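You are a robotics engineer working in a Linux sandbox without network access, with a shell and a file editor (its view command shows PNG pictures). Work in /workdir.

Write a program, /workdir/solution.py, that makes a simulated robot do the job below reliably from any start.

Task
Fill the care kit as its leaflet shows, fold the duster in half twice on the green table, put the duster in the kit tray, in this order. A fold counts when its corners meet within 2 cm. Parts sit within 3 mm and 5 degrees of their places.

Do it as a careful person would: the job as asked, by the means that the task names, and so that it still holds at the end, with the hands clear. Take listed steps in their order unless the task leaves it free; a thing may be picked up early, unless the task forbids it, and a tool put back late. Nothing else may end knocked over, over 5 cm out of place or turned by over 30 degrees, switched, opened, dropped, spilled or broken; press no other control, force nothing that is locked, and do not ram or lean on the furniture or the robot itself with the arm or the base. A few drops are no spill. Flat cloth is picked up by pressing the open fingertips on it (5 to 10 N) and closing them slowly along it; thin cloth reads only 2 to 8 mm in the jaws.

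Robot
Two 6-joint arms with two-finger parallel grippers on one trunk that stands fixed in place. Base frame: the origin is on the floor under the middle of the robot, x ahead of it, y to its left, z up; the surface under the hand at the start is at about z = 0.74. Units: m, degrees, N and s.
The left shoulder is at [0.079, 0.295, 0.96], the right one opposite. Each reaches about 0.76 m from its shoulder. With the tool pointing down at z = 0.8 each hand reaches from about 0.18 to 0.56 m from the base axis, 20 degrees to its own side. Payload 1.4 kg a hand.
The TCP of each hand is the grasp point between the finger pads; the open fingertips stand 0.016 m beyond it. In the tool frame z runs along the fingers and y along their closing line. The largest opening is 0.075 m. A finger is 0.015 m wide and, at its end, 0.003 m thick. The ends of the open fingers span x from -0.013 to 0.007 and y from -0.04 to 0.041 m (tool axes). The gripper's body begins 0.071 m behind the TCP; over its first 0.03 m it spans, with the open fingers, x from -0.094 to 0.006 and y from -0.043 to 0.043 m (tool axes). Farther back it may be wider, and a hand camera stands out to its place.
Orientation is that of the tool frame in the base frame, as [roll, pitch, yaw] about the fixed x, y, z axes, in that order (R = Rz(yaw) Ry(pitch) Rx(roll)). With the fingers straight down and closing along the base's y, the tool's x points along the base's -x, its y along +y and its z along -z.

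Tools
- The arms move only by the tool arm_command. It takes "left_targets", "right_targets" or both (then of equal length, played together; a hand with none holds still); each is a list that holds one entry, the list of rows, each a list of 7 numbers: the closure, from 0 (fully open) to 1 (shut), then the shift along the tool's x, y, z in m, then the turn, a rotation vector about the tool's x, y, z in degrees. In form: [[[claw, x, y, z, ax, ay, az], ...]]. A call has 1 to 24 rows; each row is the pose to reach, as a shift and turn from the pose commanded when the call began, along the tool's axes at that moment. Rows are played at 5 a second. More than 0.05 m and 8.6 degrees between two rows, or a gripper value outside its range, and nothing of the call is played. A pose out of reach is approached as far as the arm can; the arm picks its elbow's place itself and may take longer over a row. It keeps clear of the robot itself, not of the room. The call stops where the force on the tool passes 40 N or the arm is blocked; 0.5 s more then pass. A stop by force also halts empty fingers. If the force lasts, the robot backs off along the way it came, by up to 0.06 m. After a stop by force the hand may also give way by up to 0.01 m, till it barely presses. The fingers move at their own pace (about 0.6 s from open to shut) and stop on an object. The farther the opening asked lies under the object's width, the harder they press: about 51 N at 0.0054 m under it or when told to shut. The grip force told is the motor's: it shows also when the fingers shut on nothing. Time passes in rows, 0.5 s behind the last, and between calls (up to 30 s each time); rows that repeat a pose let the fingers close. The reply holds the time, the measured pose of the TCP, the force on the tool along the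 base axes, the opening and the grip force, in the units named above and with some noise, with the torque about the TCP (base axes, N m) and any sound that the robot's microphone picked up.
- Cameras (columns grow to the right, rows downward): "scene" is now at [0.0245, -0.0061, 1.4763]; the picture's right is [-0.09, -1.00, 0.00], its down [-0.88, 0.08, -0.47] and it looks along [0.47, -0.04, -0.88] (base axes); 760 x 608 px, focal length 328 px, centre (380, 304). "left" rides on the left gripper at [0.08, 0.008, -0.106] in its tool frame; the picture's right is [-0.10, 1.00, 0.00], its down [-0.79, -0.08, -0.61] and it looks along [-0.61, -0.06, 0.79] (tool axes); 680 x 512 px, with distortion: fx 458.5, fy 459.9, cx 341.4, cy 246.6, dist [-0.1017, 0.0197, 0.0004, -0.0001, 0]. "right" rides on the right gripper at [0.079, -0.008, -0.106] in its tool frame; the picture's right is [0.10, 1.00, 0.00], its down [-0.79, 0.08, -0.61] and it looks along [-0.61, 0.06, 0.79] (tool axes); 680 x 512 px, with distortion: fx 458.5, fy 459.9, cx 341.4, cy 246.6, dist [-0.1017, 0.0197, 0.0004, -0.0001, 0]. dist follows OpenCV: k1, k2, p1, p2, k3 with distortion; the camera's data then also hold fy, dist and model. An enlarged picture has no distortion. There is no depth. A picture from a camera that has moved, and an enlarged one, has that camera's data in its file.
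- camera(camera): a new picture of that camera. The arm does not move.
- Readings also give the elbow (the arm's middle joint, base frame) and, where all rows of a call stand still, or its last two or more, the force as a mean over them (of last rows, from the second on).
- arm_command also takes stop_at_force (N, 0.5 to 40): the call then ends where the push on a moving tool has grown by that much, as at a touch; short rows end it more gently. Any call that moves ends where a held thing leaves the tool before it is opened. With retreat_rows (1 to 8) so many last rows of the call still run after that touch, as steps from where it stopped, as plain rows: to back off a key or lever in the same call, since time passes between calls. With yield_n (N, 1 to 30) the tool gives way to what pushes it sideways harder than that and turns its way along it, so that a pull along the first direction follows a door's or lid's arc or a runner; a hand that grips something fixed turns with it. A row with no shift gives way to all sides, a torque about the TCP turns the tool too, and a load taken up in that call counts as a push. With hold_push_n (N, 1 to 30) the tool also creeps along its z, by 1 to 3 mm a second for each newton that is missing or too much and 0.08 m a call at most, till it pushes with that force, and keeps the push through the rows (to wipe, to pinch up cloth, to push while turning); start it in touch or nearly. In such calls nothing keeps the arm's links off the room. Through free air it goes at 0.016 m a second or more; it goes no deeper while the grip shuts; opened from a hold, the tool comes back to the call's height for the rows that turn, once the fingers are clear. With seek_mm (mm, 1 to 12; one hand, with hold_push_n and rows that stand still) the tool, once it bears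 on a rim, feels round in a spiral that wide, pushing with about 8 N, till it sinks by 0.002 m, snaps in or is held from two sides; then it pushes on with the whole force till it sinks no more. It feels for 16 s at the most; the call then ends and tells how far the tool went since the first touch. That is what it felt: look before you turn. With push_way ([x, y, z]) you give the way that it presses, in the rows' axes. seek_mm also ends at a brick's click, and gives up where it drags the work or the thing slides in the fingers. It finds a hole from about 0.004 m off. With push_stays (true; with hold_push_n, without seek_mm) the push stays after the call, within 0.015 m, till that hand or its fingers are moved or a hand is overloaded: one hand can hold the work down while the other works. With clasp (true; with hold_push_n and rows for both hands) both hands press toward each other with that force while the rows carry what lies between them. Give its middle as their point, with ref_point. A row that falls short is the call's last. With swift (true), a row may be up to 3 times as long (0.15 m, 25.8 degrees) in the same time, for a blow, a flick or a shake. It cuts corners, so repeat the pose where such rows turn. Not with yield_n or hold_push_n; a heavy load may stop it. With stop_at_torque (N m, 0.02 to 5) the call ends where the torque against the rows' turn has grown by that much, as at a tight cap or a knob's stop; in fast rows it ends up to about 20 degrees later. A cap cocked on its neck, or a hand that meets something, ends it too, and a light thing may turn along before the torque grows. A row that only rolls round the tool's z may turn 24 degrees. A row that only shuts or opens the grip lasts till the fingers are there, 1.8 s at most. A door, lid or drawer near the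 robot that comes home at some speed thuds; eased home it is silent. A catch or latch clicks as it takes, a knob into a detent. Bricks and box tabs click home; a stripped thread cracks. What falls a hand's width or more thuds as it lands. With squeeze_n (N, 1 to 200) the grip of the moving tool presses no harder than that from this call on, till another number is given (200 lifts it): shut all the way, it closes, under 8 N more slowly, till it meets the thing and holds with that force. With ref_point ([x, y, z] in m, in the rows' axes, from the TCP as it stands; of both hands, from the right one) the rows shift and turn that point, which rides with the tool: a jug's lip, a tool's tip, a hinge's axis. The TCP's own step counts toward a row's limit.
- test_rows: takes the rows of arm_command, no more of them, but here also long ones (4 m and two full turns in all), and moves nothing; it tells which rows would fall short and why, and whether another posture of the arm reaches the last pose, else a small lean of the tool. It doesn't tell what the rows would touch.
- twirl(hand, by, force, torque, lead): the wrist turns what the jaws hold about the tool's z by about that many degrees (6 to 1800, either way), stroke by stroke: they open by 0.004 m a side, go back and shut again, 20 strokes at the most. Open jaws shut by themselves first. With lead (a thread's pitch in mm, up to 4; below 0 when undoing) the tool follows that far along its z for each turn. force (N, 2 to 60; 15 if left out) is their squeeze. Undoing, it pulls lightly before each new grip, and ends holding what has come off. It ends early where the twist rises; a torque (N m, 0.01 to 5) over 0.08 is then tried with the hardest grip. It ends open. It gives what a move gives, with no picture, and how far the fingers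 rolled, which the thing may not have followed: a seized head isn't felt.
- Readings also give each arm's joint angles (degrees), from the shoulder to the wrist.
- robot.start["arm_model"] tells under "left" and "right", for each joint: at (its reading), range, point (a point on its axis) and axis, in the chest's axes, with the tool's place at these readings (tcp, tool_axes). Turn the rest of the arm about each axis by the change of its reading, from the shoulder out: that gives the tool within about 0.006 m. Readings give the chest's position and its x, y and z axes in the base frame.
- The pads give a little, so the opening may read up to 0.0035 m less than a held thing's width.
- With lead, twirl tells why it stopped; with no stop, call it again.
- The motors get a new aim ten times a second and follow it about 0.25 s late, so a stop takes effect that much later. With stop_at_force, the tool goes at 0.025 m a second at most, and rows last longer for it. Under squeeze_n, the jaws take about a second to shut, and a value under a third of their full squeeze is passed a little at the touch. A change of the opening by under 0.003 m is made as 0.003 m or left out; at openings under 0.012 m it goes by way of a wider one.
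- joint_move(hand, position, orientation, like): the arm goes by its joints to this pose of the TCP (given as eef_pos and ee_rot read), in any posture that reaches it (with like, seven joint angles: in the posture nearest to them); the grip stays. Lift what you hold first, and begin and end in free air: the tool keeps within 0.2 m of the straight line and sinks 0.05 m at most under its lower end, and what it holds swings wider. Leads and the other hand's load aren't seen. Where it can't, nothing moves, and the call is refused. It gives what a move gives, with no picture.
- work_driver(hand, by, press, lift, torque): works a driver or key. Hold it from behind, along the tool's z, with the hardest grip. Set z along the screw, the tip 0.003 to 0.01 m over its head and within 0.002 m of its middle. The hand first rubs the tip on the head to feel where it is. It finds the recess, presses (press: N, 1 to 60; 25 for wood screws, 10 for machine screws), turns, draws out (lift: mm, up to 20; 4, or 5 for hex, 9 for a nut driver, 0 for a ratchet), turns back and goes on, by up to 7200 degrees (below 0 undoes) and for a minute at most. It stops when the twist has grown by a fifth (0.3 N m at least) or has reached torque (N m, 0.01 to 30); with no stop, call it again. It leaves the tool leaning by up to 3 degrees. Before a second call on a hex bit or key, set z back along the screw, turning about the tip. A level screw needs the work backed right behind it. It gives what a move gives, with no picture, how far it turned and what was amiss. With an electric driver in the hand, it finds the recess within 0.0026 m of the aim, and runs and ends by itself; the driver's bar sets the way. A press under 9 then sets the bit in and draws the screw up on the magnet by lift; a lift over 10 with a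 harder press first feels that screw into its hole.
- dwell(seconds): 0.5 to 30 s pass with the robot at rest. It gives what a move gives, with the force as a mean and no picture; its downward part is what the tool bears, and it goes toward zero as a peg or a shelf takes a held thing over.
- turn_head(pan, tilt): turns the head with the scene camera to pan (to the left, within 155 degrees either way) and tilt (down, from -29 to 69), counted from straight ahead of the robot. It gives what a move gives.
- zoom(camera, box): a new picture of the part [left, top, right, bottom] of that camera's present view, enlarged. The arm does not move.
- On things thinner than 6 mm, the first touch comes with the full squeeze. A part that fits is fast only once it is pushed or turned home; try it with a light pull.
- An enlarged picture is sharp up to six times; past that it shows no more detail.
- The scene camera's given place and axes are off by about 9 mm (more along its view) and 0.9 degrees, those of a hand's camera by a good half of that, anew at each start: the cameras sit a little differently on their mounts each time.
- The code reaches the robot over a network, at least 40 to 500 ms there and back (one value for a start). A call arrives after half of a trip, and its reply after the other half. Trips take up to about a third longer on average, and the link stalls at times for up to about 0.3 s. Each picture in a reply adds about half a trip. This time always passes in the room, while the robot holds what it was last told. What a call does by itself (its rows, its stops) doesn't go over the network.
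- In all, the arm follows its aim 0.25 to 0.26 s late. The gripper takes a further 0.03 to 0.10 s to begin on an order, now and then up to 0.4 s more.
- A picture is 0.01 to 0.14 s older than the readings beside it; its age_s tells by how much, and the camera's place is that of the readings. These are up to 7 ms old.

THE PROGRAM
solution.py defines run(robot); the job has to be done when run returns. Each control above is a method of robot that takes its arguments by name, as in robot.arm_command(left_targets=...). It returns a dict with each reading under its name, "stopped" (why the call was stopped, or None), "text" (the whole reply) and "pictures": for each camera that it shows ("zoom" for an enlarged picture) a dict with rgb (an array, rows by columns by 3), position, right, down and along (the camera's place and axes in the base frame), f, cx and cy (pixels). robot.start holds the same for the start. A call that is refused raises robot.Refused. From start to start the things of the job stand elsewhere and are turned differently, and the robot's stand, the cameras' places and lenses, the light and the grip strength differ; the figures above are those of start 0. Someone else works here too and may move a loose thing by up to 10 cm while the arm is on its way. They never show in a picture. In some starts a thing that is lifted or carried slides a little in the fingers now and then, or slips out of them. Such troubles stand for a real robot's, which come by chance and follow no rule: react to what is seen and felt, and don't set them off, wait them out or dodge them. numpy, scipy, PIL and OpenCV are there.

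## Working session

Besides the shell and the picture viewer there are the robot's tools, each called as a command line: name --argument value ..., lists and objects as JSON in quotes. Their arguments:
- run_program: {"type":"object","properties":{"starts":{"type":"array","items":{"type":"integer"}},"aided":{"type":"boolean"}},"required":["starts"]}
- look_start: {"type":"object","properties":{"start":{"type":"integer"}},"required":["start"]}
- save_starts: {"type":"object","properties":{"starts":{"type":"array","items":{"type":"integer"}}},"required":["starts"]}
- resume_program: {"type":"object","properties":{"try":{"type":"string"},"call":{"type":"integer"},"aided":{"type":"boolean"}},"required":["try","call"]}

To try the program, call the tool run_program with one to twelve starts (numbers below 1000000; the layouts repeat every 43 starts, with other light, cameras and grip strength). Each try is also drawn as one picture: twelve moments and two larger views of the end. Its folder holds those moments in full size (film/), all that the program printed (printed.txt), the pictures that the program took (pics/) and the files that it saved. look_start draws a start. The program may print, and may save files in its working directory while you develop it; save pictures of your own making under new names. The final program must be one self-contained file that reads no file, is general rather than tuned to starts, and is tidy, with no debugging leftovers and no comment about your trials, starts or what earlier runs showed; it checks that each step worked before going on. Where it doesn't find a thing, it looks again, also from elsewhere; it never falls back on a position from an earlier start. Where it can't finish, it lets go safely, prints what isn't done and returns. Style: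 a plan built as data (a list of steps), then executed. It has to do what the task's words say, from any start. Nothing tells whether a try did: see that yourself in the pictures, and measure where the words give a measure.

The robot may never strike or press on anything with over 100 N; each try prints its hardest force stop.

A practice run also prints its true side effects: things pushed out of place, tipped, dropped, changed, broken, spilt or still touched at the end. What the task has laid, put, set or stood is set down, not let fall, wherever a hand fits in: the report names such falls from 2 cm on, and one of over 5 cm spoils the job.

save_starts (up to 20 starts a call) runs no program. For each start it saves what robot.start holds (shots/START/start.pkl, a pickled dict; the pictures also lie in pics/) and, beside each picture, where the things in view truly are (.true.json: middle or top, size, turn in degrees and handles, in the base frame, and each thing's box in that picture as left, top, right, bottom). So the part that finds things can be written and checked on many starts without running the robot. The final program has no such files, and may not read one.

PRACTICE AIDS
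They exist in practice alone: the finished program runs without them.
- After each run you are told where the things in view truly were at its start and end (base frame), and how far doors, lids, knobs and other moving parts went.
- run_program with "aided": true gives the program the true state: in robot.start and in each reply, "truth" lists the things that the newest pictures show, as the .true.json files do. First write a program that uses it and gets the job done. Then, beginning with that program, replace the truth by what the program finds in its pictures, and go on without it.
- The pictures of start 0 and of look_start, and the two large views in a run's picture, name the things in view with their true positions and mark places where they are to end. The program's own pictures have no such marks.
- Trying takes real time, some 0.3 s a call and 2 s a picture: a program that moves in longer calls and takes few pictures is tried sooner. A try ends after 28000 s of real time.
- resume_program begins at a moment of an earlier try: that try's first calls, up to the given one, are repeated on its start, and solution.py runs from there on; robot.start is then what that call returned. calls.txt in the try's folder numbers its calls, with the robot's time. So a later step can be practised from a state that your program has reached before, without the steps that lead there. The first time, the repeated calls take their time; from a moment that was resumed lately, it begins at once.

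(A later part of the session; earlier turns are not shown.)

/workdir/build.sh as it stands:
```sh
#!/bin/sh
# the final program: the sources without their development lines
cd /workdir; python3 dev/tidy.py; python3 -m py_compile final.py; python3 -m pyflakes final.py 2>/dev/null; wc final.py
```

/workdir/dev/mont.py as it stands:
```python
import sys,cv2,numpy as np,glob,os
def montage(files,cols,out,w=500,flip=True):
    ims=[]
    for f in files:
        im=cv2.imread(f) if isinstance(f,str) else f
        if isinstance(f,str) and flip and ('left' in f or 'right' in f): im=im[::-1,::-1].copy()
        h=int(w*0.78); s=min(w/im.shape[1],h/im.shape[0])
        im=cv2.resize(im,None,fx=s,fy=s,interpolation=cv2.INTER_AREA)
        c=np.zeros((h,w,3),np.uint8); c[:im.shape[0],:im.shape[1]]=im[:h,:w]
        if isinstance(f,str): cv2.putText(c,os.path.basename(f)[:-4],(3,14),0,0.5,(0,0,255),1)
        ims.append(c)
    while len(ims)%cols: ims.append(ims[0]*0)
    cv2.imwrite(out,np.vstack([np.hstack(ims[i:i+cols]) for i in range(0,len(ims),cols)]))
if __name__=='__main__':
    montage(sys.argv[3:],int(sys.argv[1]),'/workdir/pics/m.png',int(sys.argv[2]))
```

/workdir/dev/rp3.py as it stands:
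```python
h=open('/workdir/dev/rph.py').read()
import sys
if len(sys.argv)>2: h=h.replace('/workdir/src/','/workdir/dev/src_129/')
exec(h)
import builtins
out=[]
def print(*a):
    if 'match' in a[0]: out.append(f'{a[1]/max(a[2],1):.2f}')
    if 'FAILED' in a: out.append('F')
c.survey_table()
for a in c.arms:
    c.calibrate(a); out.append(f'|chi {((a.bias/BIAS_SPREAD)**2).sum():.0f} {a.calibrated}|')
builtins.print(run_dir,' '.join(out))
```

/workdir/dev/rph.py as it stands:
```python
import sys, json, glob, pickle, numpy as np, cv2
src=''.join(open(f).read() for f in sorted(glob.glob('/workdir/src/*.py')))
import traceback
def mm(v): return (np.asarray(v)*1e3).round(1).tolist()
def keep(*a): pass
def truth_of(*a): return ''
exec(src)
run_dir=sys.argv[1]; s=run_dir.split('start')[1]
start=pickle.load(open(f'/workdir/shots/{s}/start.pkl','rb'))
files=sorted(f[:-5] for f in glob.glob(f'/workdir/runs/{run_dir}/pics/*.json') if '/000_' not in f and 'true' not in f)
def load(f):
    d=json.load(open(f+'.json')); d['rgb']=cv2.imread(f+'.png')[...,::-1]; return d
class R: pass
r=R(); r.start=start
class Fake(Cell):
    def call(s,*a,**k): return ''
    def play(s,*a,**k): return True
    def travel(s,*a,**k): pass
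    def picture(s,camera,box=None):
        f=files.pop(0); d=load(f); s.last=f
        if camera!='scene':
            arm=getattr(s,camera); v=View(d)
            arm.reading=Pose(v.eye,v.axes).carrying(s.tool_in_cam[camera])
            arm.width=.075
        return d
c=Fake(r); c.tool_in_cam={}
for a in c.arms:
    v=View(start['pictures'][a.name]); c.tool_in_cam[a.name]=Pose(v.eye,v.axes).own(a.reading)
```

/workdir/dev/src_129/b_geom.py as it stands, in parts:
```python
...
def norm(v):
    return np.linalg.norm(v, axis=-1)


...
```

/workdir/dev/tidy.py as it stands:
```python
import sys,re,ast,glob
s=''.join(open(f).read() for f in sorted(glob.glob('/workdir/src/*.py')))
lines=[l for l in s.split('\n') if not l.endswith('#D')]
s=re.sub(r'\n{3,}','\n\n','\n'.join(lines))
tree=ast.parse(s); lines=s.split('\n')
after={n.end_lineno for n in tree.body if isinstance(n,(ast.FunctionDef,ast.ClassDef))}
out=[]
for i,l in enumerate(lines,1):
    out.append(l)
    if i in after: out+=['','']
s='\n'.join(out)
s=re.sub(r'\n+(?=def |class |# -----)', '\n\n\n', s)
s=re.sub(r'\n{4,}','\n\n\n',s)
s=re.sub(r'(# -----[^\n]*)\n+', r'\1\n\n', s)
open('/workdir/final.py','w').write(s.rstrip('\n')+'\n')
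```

```bash
cd /workdir && ./build.sh && cp final.py solution.py
```

```text
 1919 11479 94231 final.py
```

run_program --starts '[300,301,302,303,304,305]'

```text
start 300: the program ran to its end; ended at 761 s after 591 calls; force stops 0; side effects: none; picture: runs/132_start300/film.png
truly, at the start (base frame, m): polish tin middle [0.5, 0.431, 0.755], turned -86.0 degrees; oil bottle middle [0.38, 0.442, 0.779], turned -64.0 degrees; buffing brush middle [0.495, 0.345, 0.759], turned 79.0 degrees; filler stick middle [0.392, 0.381, 0.765], turned 72.0 degrees; filler stick middle [0.755, 0.374, 0.765], turned 83.0 degrees; duster middle [0.528, 0.115, 0.74], its own corners [[0.358, 0.279, 0.741], [0.366, -0.044, 0.741], [0.689, -0.042, 0.741], [0.681, 0.281, 0.741]], 100% lying open; green table top [0.635, 0.08, 0.74], turned -90.0 degrees; kit tray top [0.489, -0.186, 0.745], turned -90.0 degrees; kit tray middle [0.53, -0.186, 0.753], turned -90.0 degrees
truly, at the end (base frame, m): polish tin middle [0.644, -0.104, 0.76], turned -163.0 degrees; oil bottle middle [0.643, -0.164, 0.784], turned -124.0 degrees; buffing brush middle [0.644, -0.217, 0.764], turned 44.0 degrees; filler stick middle [0.643, -0.256, 0.77], turned -65.0 degrees; filler stick middle [0.644, -0.287, 0.77], turned 57.0 degrees; duster middle [0.481, -0.186, 0.75], its own corners [[0.557, -0.109, 0.751], [0.546, -0.102, 0.746], [0.552, -0.108, 0.747], [0.556, -0.112, 0.75]], 26% lying open; green table top [0.635, 0.08, 0.74], turned -90.0 degrees; kit tray top [0.489, -0.186, 0.745], turned -90.0 degrees
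Done: find the green table.
Done: calibrate the left arm.
Done: calibrate the right arm.
Done: seat the polish tin.
Done: seat the oil bottle.
Done: seat the buffing brush.
Done: seat the dark filler stick.
Done: seat the light filler stick.
Done: fold the duster in half.
Done: turn the duster for its second fold.
Done: fold the duster in half again.
Done: put the duster in the kit tray.
Done: even out the duster's corners.
Done: end with the hands clear and every part in its hole.

start 301: the program ran to its end; ended at 784 s after 505 calls; force stops 0; side effects: none; picture: runs/132_start301/film.png
truly, at the start (base frame, m): polish tin middle [0.356, 0.335, 0.755], turned 120.0 degrees; oil bottle middle [0.445, 0.283, 0.779], turned 68.0 degrees; buffing brush middle [0.637, 0.288, 0.759], turned 42.0 degrees; filler stick middle [0.701, 0.227, 0.765], turned -64.0 degrees; filler stick middle [0.264, 0.264, 0.765], turned -78.0 degrees; duster middle [0.423, 0.032, 0.74], its own corners [[0.253, 0.196, 0.741], [0.262, -0.128, 0.741], [0.585, -0.125, 0.741], [0.576, 0.198, 0.741]], 100% lying open; green table top [0.535, -0.02, 0.74], turned -90.0 degrees; kit tray top [0.389, -0.286, 0.745], turned -90.0 degrees; kit tray middle [0.43, -0.286, 0.753], turned -90.0 degrees
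truly, at the end (base frame, m): polish tin middle [0.544, -0.205, 0.76], turned 38.0 degrees; oil bottle middle [0.543, -0.265, 0.784], turned 17.0 degrees; buffing brush middle [0.544, -0.318, 0.764], turned -97.0 degrees; filler stick middle [0.546, -0.356, 0.77], turned 139.0 degrees; filler stick middle [0.545, -0.385, 0.77], turned 130.0 degrees; duster middle [0.377, -0.284, 0.751], its own corners [[0.454, -0.205, 0.759], [0.438, -0.202, 0.746], [0.444, -0.209, 0.747], [0.457, -0.214, 0.755]], 25% lying open; green table top [0.535, -0.02, 0.74], turned -90.0 degrees; kit tray top [0.389, -0.286, 0.745], turned -90.0 degrees
Done: find the green table.
Done: calibrate the left arm.
Done: calibrate the right arm.
Done: seat the polish tin.
Done: seat the oil bottle.
Done: seat the buffing brush.
Done: seat the dark filler stick.
Done: seat the light filler stick.
Done: fold the duster in half.
Done: turn the duster for its second fold.
Done: fold the duster in half again.
Done: put the duster in the kit tray.
Done: even out the duster's corners.
Done: end with the hands clear and every part in its hole.

start 302: the program ran to its end; ended at 805 s after 518 calls; force stops 0; side effects: none; picture: runs/132_start302/film.png
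truly, at the start (base frame, m): polish tin middle [0.694, 0.239, 0.755], turned 79.0 degrees; oil bottle middle [0.355, 0.224, 0.779], turned 74.0 degrees; buffing brush middle [0.427, 0.22, 0.759], turned 0.0 degrees; filler stick middle [0.423, 0.29, 0.765], turned 12.0 degrees; filler stick middle [0.315, 0.274, 0.765], turned -44.0 degrees; duster middle [0.499, -0.004, 0.74], its own corners [[0.328, 0.159, 0.741], [0.338, -0.164, 0.741], [0.661, -0.16, 0.741], [0.651, 0.162, 0.741]], 100% lying open; green table top [0.585, -0.07, 0.74], turned -90.0 degrees; kit tray top [0.439, -0.336, 0.745], turned -90.0 degrees; kit tray middle [0.48, -0.336, 0.753], turned -90.0 degrees
truly, at the end (base frame, m): polish tin middle [0.596, -0.255, 0.76], turned 6.0 degrees; oil bottle middle [0.596, -0.314, 0.784], turned -25.0 degrees; buffing brush middle [0.594, -0.366, 0.764], turned -23.0 degrees; filler stick middle [0.593, -0.405, 0.77], turned -132.0 degrees; filler stick middle [0.594, -0.435, 0.77], turned 176.0 degrees; duster middle [0.427, -0.33, 0.749], its own corners [[0.512, -0.254, 0.747], [0.491, -0.245, 0.746], [0.497, -0.257, 0.747], [0.507, -0.259, 0.747]], 25% lying open; green table top [0.585, -0.07, 0.74], turned -90.0 degrees; kit tray top [0.439, -0.336, 0.745], turned -90.0 degrees
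Done: find the green table.
Done: calibrate the left arm.
Done: calibrate the right arm.
Done: seat the polish tin.
Done: seat the oil bottle.
Done: seat the buffing brush.
Done: seat the dark filler stick.
Done: seat the light filler stick.
Done: fold the duster in half.
Done: turn the duster for its second fold.
Done: fold the duster in half again.
Done: put the duster in the kit tray.
Done: even out the duster's corners.
Done: end with the hands clear and every part in its hole.

start 303: the program ran to its end; ended at 823 s after 491 calls; force stops 0; side effects: none; picture: runs/132_start303/film.png
truly, at the start (base frame, m): polish tin middle [0.441, 0.38, 0.755], turned 18.0 degrees; oil bottle middle [0.636, 0.302, 0.779], turned -23.0 degrees; buffing brush middle [0.573, 0.366, 0.759], turned -178.0 degrees; filler stick middle [0.32, 0.346, 0.765], turned -75.0 degrees; filler stick middle [0.449, 0.474, 0.765], turned 100.0 degrees; duster middle [0.413, 0.119, 0.74], its own corners [[0.24, 0.28, 0.741], [0.255, -0.043, 0.741], [0.578, -0.035, 0.741], [0.563, 0.288, 0.741]], 100% lying open; green table top [0.535, 0.08, 0.74], turned -90.0 degrees; kit tray top [0.389, -0.186, 0.745], turned -90.0 degrees; kit tray middle [0.43, -0.186, 0.753], turned -90.0 degrees
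truly, at the end (base frame, m): polish tin middle [0.545, -0.104, 0.76], turned -59.0 degrees; oil bottle middle [0.544, -0.165, 0.784], turned -77.0 degrees; buffing brush middle [0.543, -0.217, 0.764], turned 39.0 degrees; filler stick middle [0.545, -0.255, 0.77], turned -92.0 degrees; filler stick middle [0.545, -0.285, 0.77], turned -75.0 degrees; duster middle [0.385, -0.191, 0.75], its own corners [[0.464, -0.114, 0.749], [0.459, -0.12, 0.746], [0.465, -0.126, 0.746], [0.464, -0.118, 0.749]], 26% lying open; green table top [0.535, 0.08, 0.74], turned -90.0 degrees; kit tray top [0.389, -0.186, 0.745], turned -90.0 degrees
Done: find the green table.
Done: calibrate the left arm.
Done: calibrate the right arm.
Done: seat the polish tin.
Done: seat the oil bottle.
Done: seat the buffing brush.
Done: seat the dark filler stick.
Done: seat the light filler stick.
Done: fold the duster in half.
Done: turn the duster for its second fold.
Done: fold the duster in half again.
Done: put the duster in the kit tray.
Done: even out the duster's corners.
Done: end with the hands clear and every part in its hole.

start 304: the program ran to its end; ended at 853 s after 572 calls; force stops 0; side effects: none; picture: runs/132_start304/film.png
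truly, at the start (base frame, m): polish tin middle [0.363, 0.351, 0.755], turned -98.0 degrees; oil bottle middle [0.323, 0.249, 0.779], turned -37.0 degrees; buffing brush middle [0.419, 0.24, 0.759], turned -152.0 degrees; filler stick middle [0.545, 0.255, 0.765], turned -129.0 degrees; filler stick middle [0.47, 0.305, 0.765], turned -72.0 degrees; duster middle [0.499, 0.02, 0.74], its own corners [[0.316, 0.17, 0.741], [0.35, -0.152, 0.741], [0.672, -0.124, 0.744], [0.638, 0.197, 0.741]], 100% lying open; green table top [0.585, -0.02, 0.74], turned -90.0 degrees; kit tray top [0.439, -0.286, 0.745], turned -90.0 degrees; kit tray middle [0.48, -0.286, 0.753], turned -90.0 degrees
truly, at the end (base frame, m): polish tin middle [0.592, -0.205, 0.76], turned -179.0 degrees; oil bottle middle [0.596, -0.264, 0.784], turned -75.0 degrees; buffing brush middle [0.593, -0.316, 0.764], turned -167.0 degrees; filler stick middle [0.594, -0.356, 0.77], turned 86.0 degrees; filler stick middle [0.595, -0.385, 0.77], turned 138.0 degrees; duster middle [0.434, -0.273, 0.749], its own corners [[0.515, -0.183, 0.746], [0.493, -0.188, 0.746], [0.501, -0.204, 0.746], [0.51, -0.2, 0.747]], 25% lying open; green table top [0.585, -0.02, 0.74], turned -90.0 degrees; kit tray top [0.439, -0.286, 0.745], turned -90.0 degrees
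Done: find the green table.
Done: calibrate the left arm.
Done: calibrate the right arm.
Done: seat the polish tin.
Done: seat the oil bottle.
Done: seat the buffing brush.
Done: seat the dark filler stick.
Done: seat the light filler stick.
Done: fold the duster in half.
Done: turn the duster for its second fold.
Done: fold the duster in half again.
Done: put the duster in the kit tray.
Done: even out the duster's corners.
Done: end with the hands clear and every part in its hole.

start 305: the program ran to its end; ended at 689 s after 492 calls; force stops 0; side effects: none; picture: runs/132_start305/film.png
truly, at the start (base frame, m): polish tin middle [0.417, 0.444, 0.755], turned 34.0 degrees; oil bottle middle [0.301, 0.33, 0.779], turned -107.0 degrees; buffing brush middle [0.411, 0.363, 0.759], turned 69.0 degrees; filler stick middle [0.333, 0.482, 0.765], turned 144.0 degrees; filler stick middle [0.715, 0.346, 0.765], turned -50.0 degrees; duster middle [0.439, 0.134, 0.74], its own corners [[0.262, 0.292, 0.741], [0.283, -0.031, 0.741], [0.605, -0.017, 0.741], [0.585, 0.306, 0.741]], 100% lying open; green table top [0.535, 0.08, 0.74], turned -90.0 degrees; kit tray top [0.389, -0.186, 0.745], turned -90.0 degrees; kit tray middle [0.43, -0.186, 0.753], turned -90.0 degrees
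truly, at the end (base frame, m): polish tin middle [0.545, -0.104, 0.76], turned -54.0 degrees; oil bottle middle [0.544, -0.164, 0.784], turned -166.0 degrees; buffing brush middle [0.543, -0.217, 0.764], turned 43.0 degrees; filler stick middle [0.545, -0.255, 0.77], turned 91.0 degrees; filler stick middle [0.544, -0.285, 0.77], turned -69.0 degrees; duster middle [0.383, -0.189, 0.75], its own corners [[0.46, -0.121, 0.749], [0.463, -0.12, 0.746], [0.467, -0.121, 0.746], [0.465, -0.122, 0.749]], 25% lying open; green table top [0.535, 0.08, 0.74], turned -90.0 degrees; kit tray top [0.389, -0.186, 0.745], turned -90.0 degrees
Done: find the green table.
Done: calibrate the left arm.
Done: calibrate the right arm.
Done: seat the polish tin.
Done: seat the oil bottle.
Done: seat the buffing brush.
Done: seat the dark filler stick.
Done: seat the light filler stick.
Done: fold the duster in half.
Done: turn the duster for its second fold.
Done: fold the duster in half again.
Done: put the duster in the kit tray.
Done: even out the duster's corners.
Done: end with the hands clear and every part in its hole.
```

```bash
cd /workdir && cat > dev/sp.py <<'EOF'
import numpy as np,sys,json
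def sp(n,C):
    C=np.array(C)*1e3; d=lambda i,j,k=3:round(float(np.linalg.norm((C[i]-C[j])[:k])))
    print(n,'fold1 0-3,1-2:',d(0,3),d(1,2),' fold2 0-1,3-2:',d(0,1),d(3,2),' diag',d(0,2),d(1,3),' S',max(d(i,j) for i in range(4) for j in range(i)),' rel C0',(C-C[0]).round().astype(int).tolist()[1:])
for l in sys.stdin:
    n,c=l.split(' ',1); sp(n,json.loads(c))
EOF
python3 dev/sp.py <<'EOF'
300 [[0.557, -0.109, 0.751], [0.546, -0.102, 0.746], [0.552, -0.108, 0.747], [0.556, -0.112, 0.75]]
301 [[0.454, -0.205, 0.759], [0.438, -0.202, 0.746], [0.444, -0.209, 0.747], [0.457, -0.214, 0.755]]
302 [[0.512, -0.254, 0.747], [0.491, -0.245, 0.746], [0.497, -0.257, 0.747], [0.507, -0.259, 0.747]]
303 [[0.464, -0.114, 0.749], [0.459, -0.12, 0.746], [0.465, -0.126, 0.746], [0.464, -0.118, 0.749]]
304 [[0.515, -0.183, 0.746], [0.493, -0.188, 0.746], [0.501, -0.204, 0.746], [0.51, -0.2, 0.747]]
305 [[0.46, -0.121, 0.749], [0.463, -0.12, 0.746], [0.467, -0.121, 0.746], [0.465, -0.122, 0.749]]
EOF
cat dev/last.py; python3 dev/last.py 400 132_start300 132_start301 132_start302 132_start303 132_start304 132_start305
```

```text
300 fold1 0-3,1-2: 3 9  fold2 0-1,3-2: 14 6  diag 6 15  S 15  rel C0 [[-11, 7, -5], [-5, 1, -4], [-1, -3, -1]]
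301 fold1 0-3,1-2: 10 9  fold2 0-1,3-2: 21 16  diag 16 24  S 24  rel C0 [[-16, 3, -13], [-10, -4, -12], [3, -9, -4]]
302 fold1 0-3,1-2: 7 13  fold2 0-1,3-2: 23 10  diag 15 21  S 23  rel C0 [[-21, 9, -1], [-15, -3, 0], [-5, -5, 0]]
303 fold1 0-3,1-2: 4 8  fold2 0-1,3-2: 8 9  diag 12 6  S 12  rel C0 [[-5, -6, -3], [1, -12, -3], [0, -4, 0]]
304 fold1 0-3,1-2: 18 18  fold2 0-1,3-2: 23 10  diag 25 21  S 25  rel C0 [[-22, -5, 0], [-14, -21, 0], [-5, -17, 1]]
305 fold1 0-3,1-2: 5 4  fold2 0-1,3-2: 4 4  diag 8 4  S 8  rel C0 [[3, 1, -3], [7, 0, -3], [5, -1, 0]]
import sys,glob,os
from mont import montage
rows=[]
for d in sys.argv[2:]:
    fs=sorted(glob.glob(f'runs/{d}/pics/*.png'))
    r=[i for i,f in enumerate(fs) if f.endswith('_right.png')][-1]
    sc=[i for i,f in enumerate(fs) if f.endswith('_scene.png')]
    before=[i for i in sc if i<r][-1]; after=[i for i in sc if i>r]
    rows+= [fs[before+1],fs[r],fs[after[0]+1],fs[after[-1]+1]]
montage(rows,4,'/workdir/pics/m.png',int(sys.argv[1]))
```

View /workdir/pics/m.png

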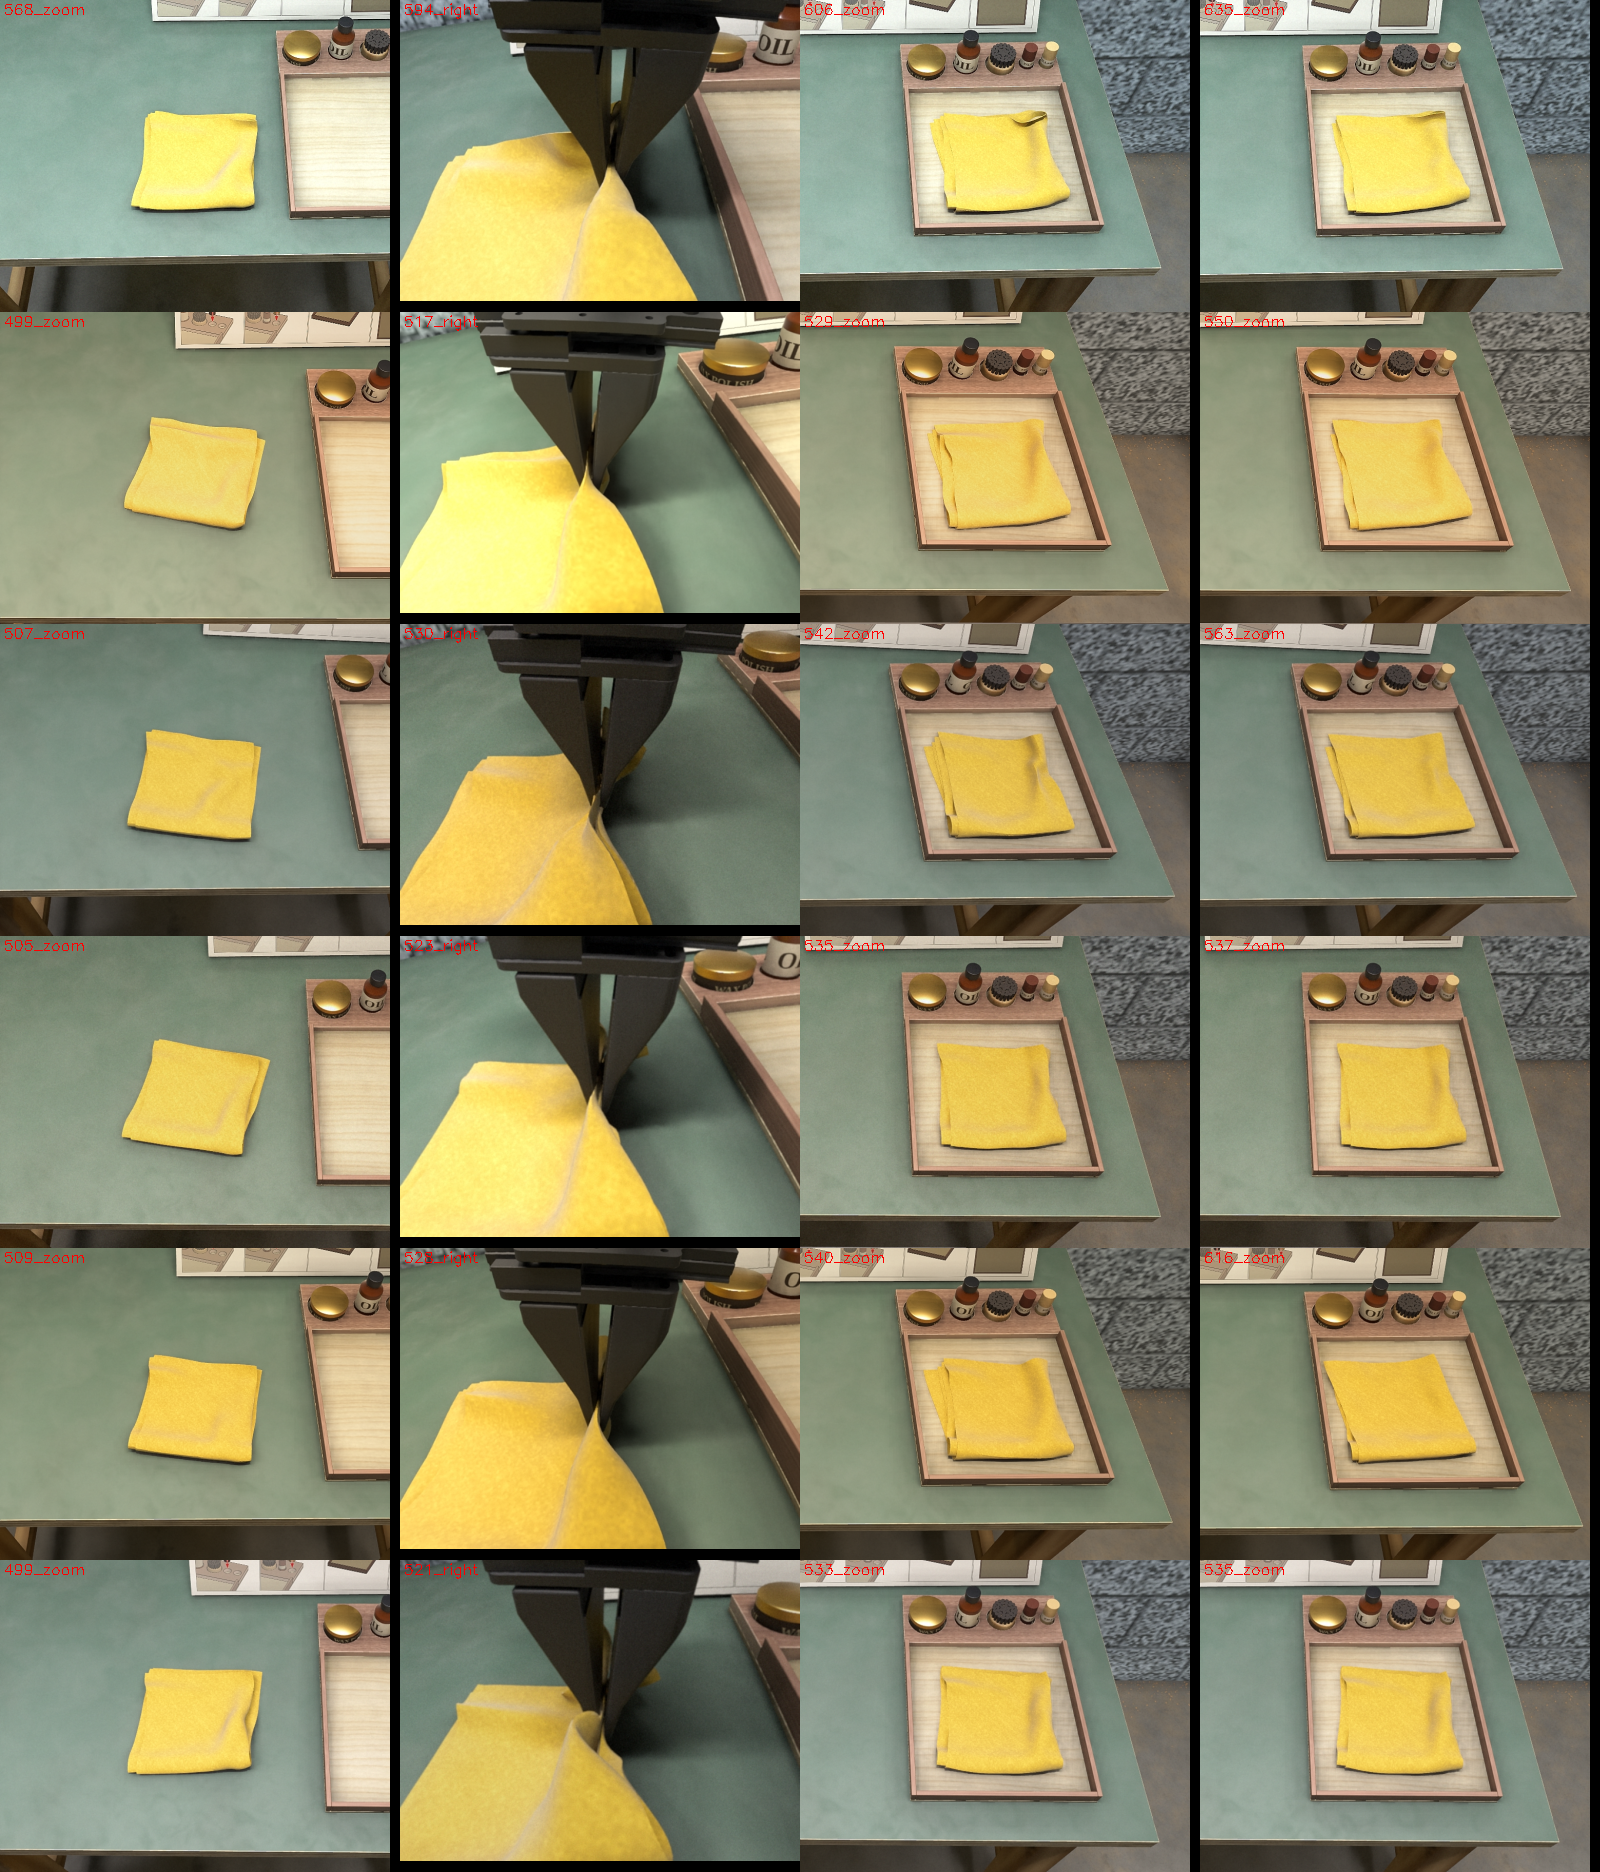

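```bash
cd /workdir && ls runs | tail -60 | tr '\n' ' '; cat dev/wc.py dev/wv.py; cat runs/127_*/log.txt | grep -v "learn\|match" | head -60
```

```text
118_start22 118_start28 118_start9 119_start91 120_start91 121_start91 122_start0 122_start10 122_start14 122_start22 122_start28 122_start9 123_start0 123_start10 123_start14 123_start22 123_start28 123_start9 124_start0 124_start10 124_start14 124_start22 124_start28 124_start9 125_start132 125_start134 125_start142 125_start145 125_start160 125_start171 126_start0 126_start10 126_start14 126_start22 126_start28 126_start9 127_start0 127_start10 127_start14 127_start22 127_start28 127_start9 128_start208 128_start214 128_start220 128_start228 128_start229 128_start231 129_start225 129_start232 129_start242 129_start251 129_start257 129_start271 132_start300 132_start301 132_start302 132_start303 132_start304 132_start305 CLOTH_ONLY=True
VARIANT=lambda s:dict(pre=.002,ok=.011,rise={0:.002,10:.003,14:.003,22:.0045,28:.0045,9:.003}[s])
V {'pre': 0.002, 'ok': 0.011, 'rise': 0.002}
   shape 1 0.5 [12,167] 0.93
   shape 1 1 [12,5] 0.93
   bare 0.0
   bore 12 [[-4.0, 0.0, 9.0], [-0.0, -1.0, 10.0]]
   pinch [('[2,-1,0]', 1.8, 51, 1), ('[3,1,-1]', 1.8, 51, 5)]
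   shape 1 0.5 [9,2] 0.91
STEP fold the duster in half 40
fold1 GAPS [-3,-6] [1,-5] angle -90 sides [322,156,328,155] box 332x164 fill 0.91 at 422,34
   strip [-10,18,0] -89
   shape 1 0.5 [9,2] 0.91
   bare 0.031
   strip [7,-4,0] -4
STEP turn the duster for its second fold 61
turned GAPS [3,-4] [5,2] angle -3 sides [160,319,161,325] box 168x329 fill 0.91 at 435,16
   shape 0.5 0.5 [167,7] 0.91
   shape 1 0.5 [6,7] 0.91
   bare 0.001
   edge left [-2,0,1] corner [-1,0,0]
   edge right [-1,0,1] corner [-1,0,0]
   bore 7 [[-3.0, 2.0, 9.0], [-1.0, -1.0, 9.0]]
   pinch [('[14,1,0]', 4.5, 7, 5), ('[14,0,-1]', 4.0, 12, 7)]
  pinched far [3,1] moved [-11,-5]
   left behind left 0.0 [35,0,22]
   left behind right 0.0 [35,-2,23]
  held [[-1,10,-1],[-1,10,3]] far [3,1]
   far edge points 23
  regrip [2.0, 2.0] held [[1,11,12],[1,8,12]] beside 11.4 far [[59,8,1],[63,9,2]]
   far edge points 23
  look [[61,1,1],[64,1,2]] seen [[62,0,1]] skew -2.1
  relaid [[4,9,40],[25,9,1],[28,10,2],[5,6,39]] tip [3,0,30] tilt -17
   shape 0.5 0.5 [3,1] 0.92
STEP fold the duster in half again 123
  FOLD2 top 25 S 8.9 [[5,0,-3],[8,0,-2],[8,-4,0]]
   shape 0.5 0.5 [3,1] 0.92
   in tray [-74,194] [97,381]
   shape 0.5 0.5 [3,1] 0.92
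   bare 0.0
   bore 11 [[4.0, 1.0, 11.0]]
   pinch [('[-1,0,-3]', 2.7, 51, 6)]
  nipped top 33 S 15.4 [[0,14,-3],[3,15,-2],[3,10,0]]
   nip 0.25 2.7 52
  across top 88 S 19.0 [[-1,18,-6],[1,11,-6],[-1,3,-3]]
   shape 0.5 0.5 [8,-4] 0.91
   in tray [-82,-85] [76,84]
STEP put the duster in the kit tray 165
  TRAY top 38 S 22.0 [[-3,21,-6],[0,14,-6],[-1,6,-3]]
  corner [70,72,3]
   margin 23.0
   bare 0.0
   bore 10 [[-1.0, 0.0, 5.0]]
  drawnS0 top 35 S 10.7 [[-5,9,-3],[-1,2,-2],[-2,0,-1]]
   tip [-1,6,-2] 12.0 5
  even0 top 35 S 10.6 [[-2,7,-4],[2,0,-4],[0,-3,-1]]
   margin 7.5
STEP even out the duster's corners 198
real 525
V {'pre': 0.002, 'ok': 0.011, 'rise': 0.003}
   shape 1 0.5 [11,167] 0.93
   shape 1 1 [11,6] 0.93
```

```bash
cd /workdir && cat dev/cb.py dev/wa.py | head -120
```

```text
V={}; NEAR,FAR=[0,3],[1,2]
def ints(v): return str((np.asarray(v)*1e3).round().astype(int).tolist()).replace(' ','')
def spread(C): return mm(max(norm(p-q) for p in C for q in C))
def cloth(c,tg,at=None,w=.25):
    T=shot(c,c.rim[0].mean(0) if at is None else at,w); t=[t for t in T if t['name']=='duster'][0]; c.top=round((t['top_z']-.74)*1e3); c.open=t['lies_open']; tag(c,tg)
    return to_map(c,t['own_corners'])
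def state(c,tg,at,w=.15):
    D=cloth(c,tg,at,w); print(' ',tg,'top',c.top,'S',spread(D),ints(D[1:]-D[0])); return D
def ready_cloth(robot):
    c,s=ready(robot); c.survey_tray(); c.seated=set(PARTS); c.parts={p:standing(hole_floor(c.tray,p)) for p in PARTS}; return c,s
def rel(D,o,n,u): return ints(np.c_[(D-o)@n,(D-o)@u,D[:,2]-o[2]])
def shape(c):
    c.survey_duster(); P=c.rim[0][:,:2].astype(np.float32); K=duster_corners(c.rim); (x,y),(a,b),t=cv2.minAreaRect(P*1000)
    return f'sides {ints(norm(K-np.roll(K,-1,0)))} box {a:.0f}x{b:.0f} fill {cv2.contourArea(P*1000)/a/b:.2f} at {x:.0f},{y:.0f}'
def gaps(c,tg):
    s=shape(c); C=cloth(c,tg); print(tg,'GAPS',ints((C[3]-C[0])[:2]),ints((C[2]-C[1])[:2]),'angle',round(bearing(C[1]+C[2]-C[0]-C[3])),s)
def whole(c):
    fold_across(c); gaps(c,'fold1'); turn_strip(c); gaps(c,'turned')
    fold_lengthwise(c); print(shape(c)); state(c,'FOLD2',c.rim[0].mean(0),.13)
    stow(c); print(shape(c)); T=level_pose(c.tray); state(c,'TRAY',T.outward(COMPARTMENT),.17); P=T.inward(c.rim[0])-COMPARTMENT; print('  in tray',ints(P.min(0)[:2]),ints(P.max(0)[:2]))

def report(c,step):
    a=step.aim; print('STEP',a,c.robot.n); tag(c,a.split()[-1] if 'seat' in a else 'step')
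    if a.endswith('in half'): gaps(c,'fold1')
    if a.startswith('turn'): gaps(c,'turned')
    if a.endswith('again'): state(c,'FOLD2',c.rim[0].mean(0),.13)
    if a.startswith('put'): T=level_pose(c.tray); D=state(c,'TRAY',T.outward(COMPARTMENT),.17); print('  corner',ints(T.inward(D.mean(0))-COMPARTMENT))
def experiment(robot):
    if CLOTH_ONLY: c,s=ready_cloth(robot); c.survey_duster(); steps=plan(c)[8:13]
    else: c=Cell(robot); c.true_table=[t for t in robot.start['truth'] if t['name']=='green table'][0]['top']; steps=plan(c); print('layout',layout(robot))
    V.update(VARIANT(layout(robot))); print('V',V)
    for step in steps:
        ok=carry_out(c,step)
        if not ok: print('FAILED',step.aim)
        report(c,step)
        if step.aim.startswith('seat the light'): dump(c,'kit')
        if not ok: break
CLOTH_ONLY=False; VARIANT=lambda s:{}
```

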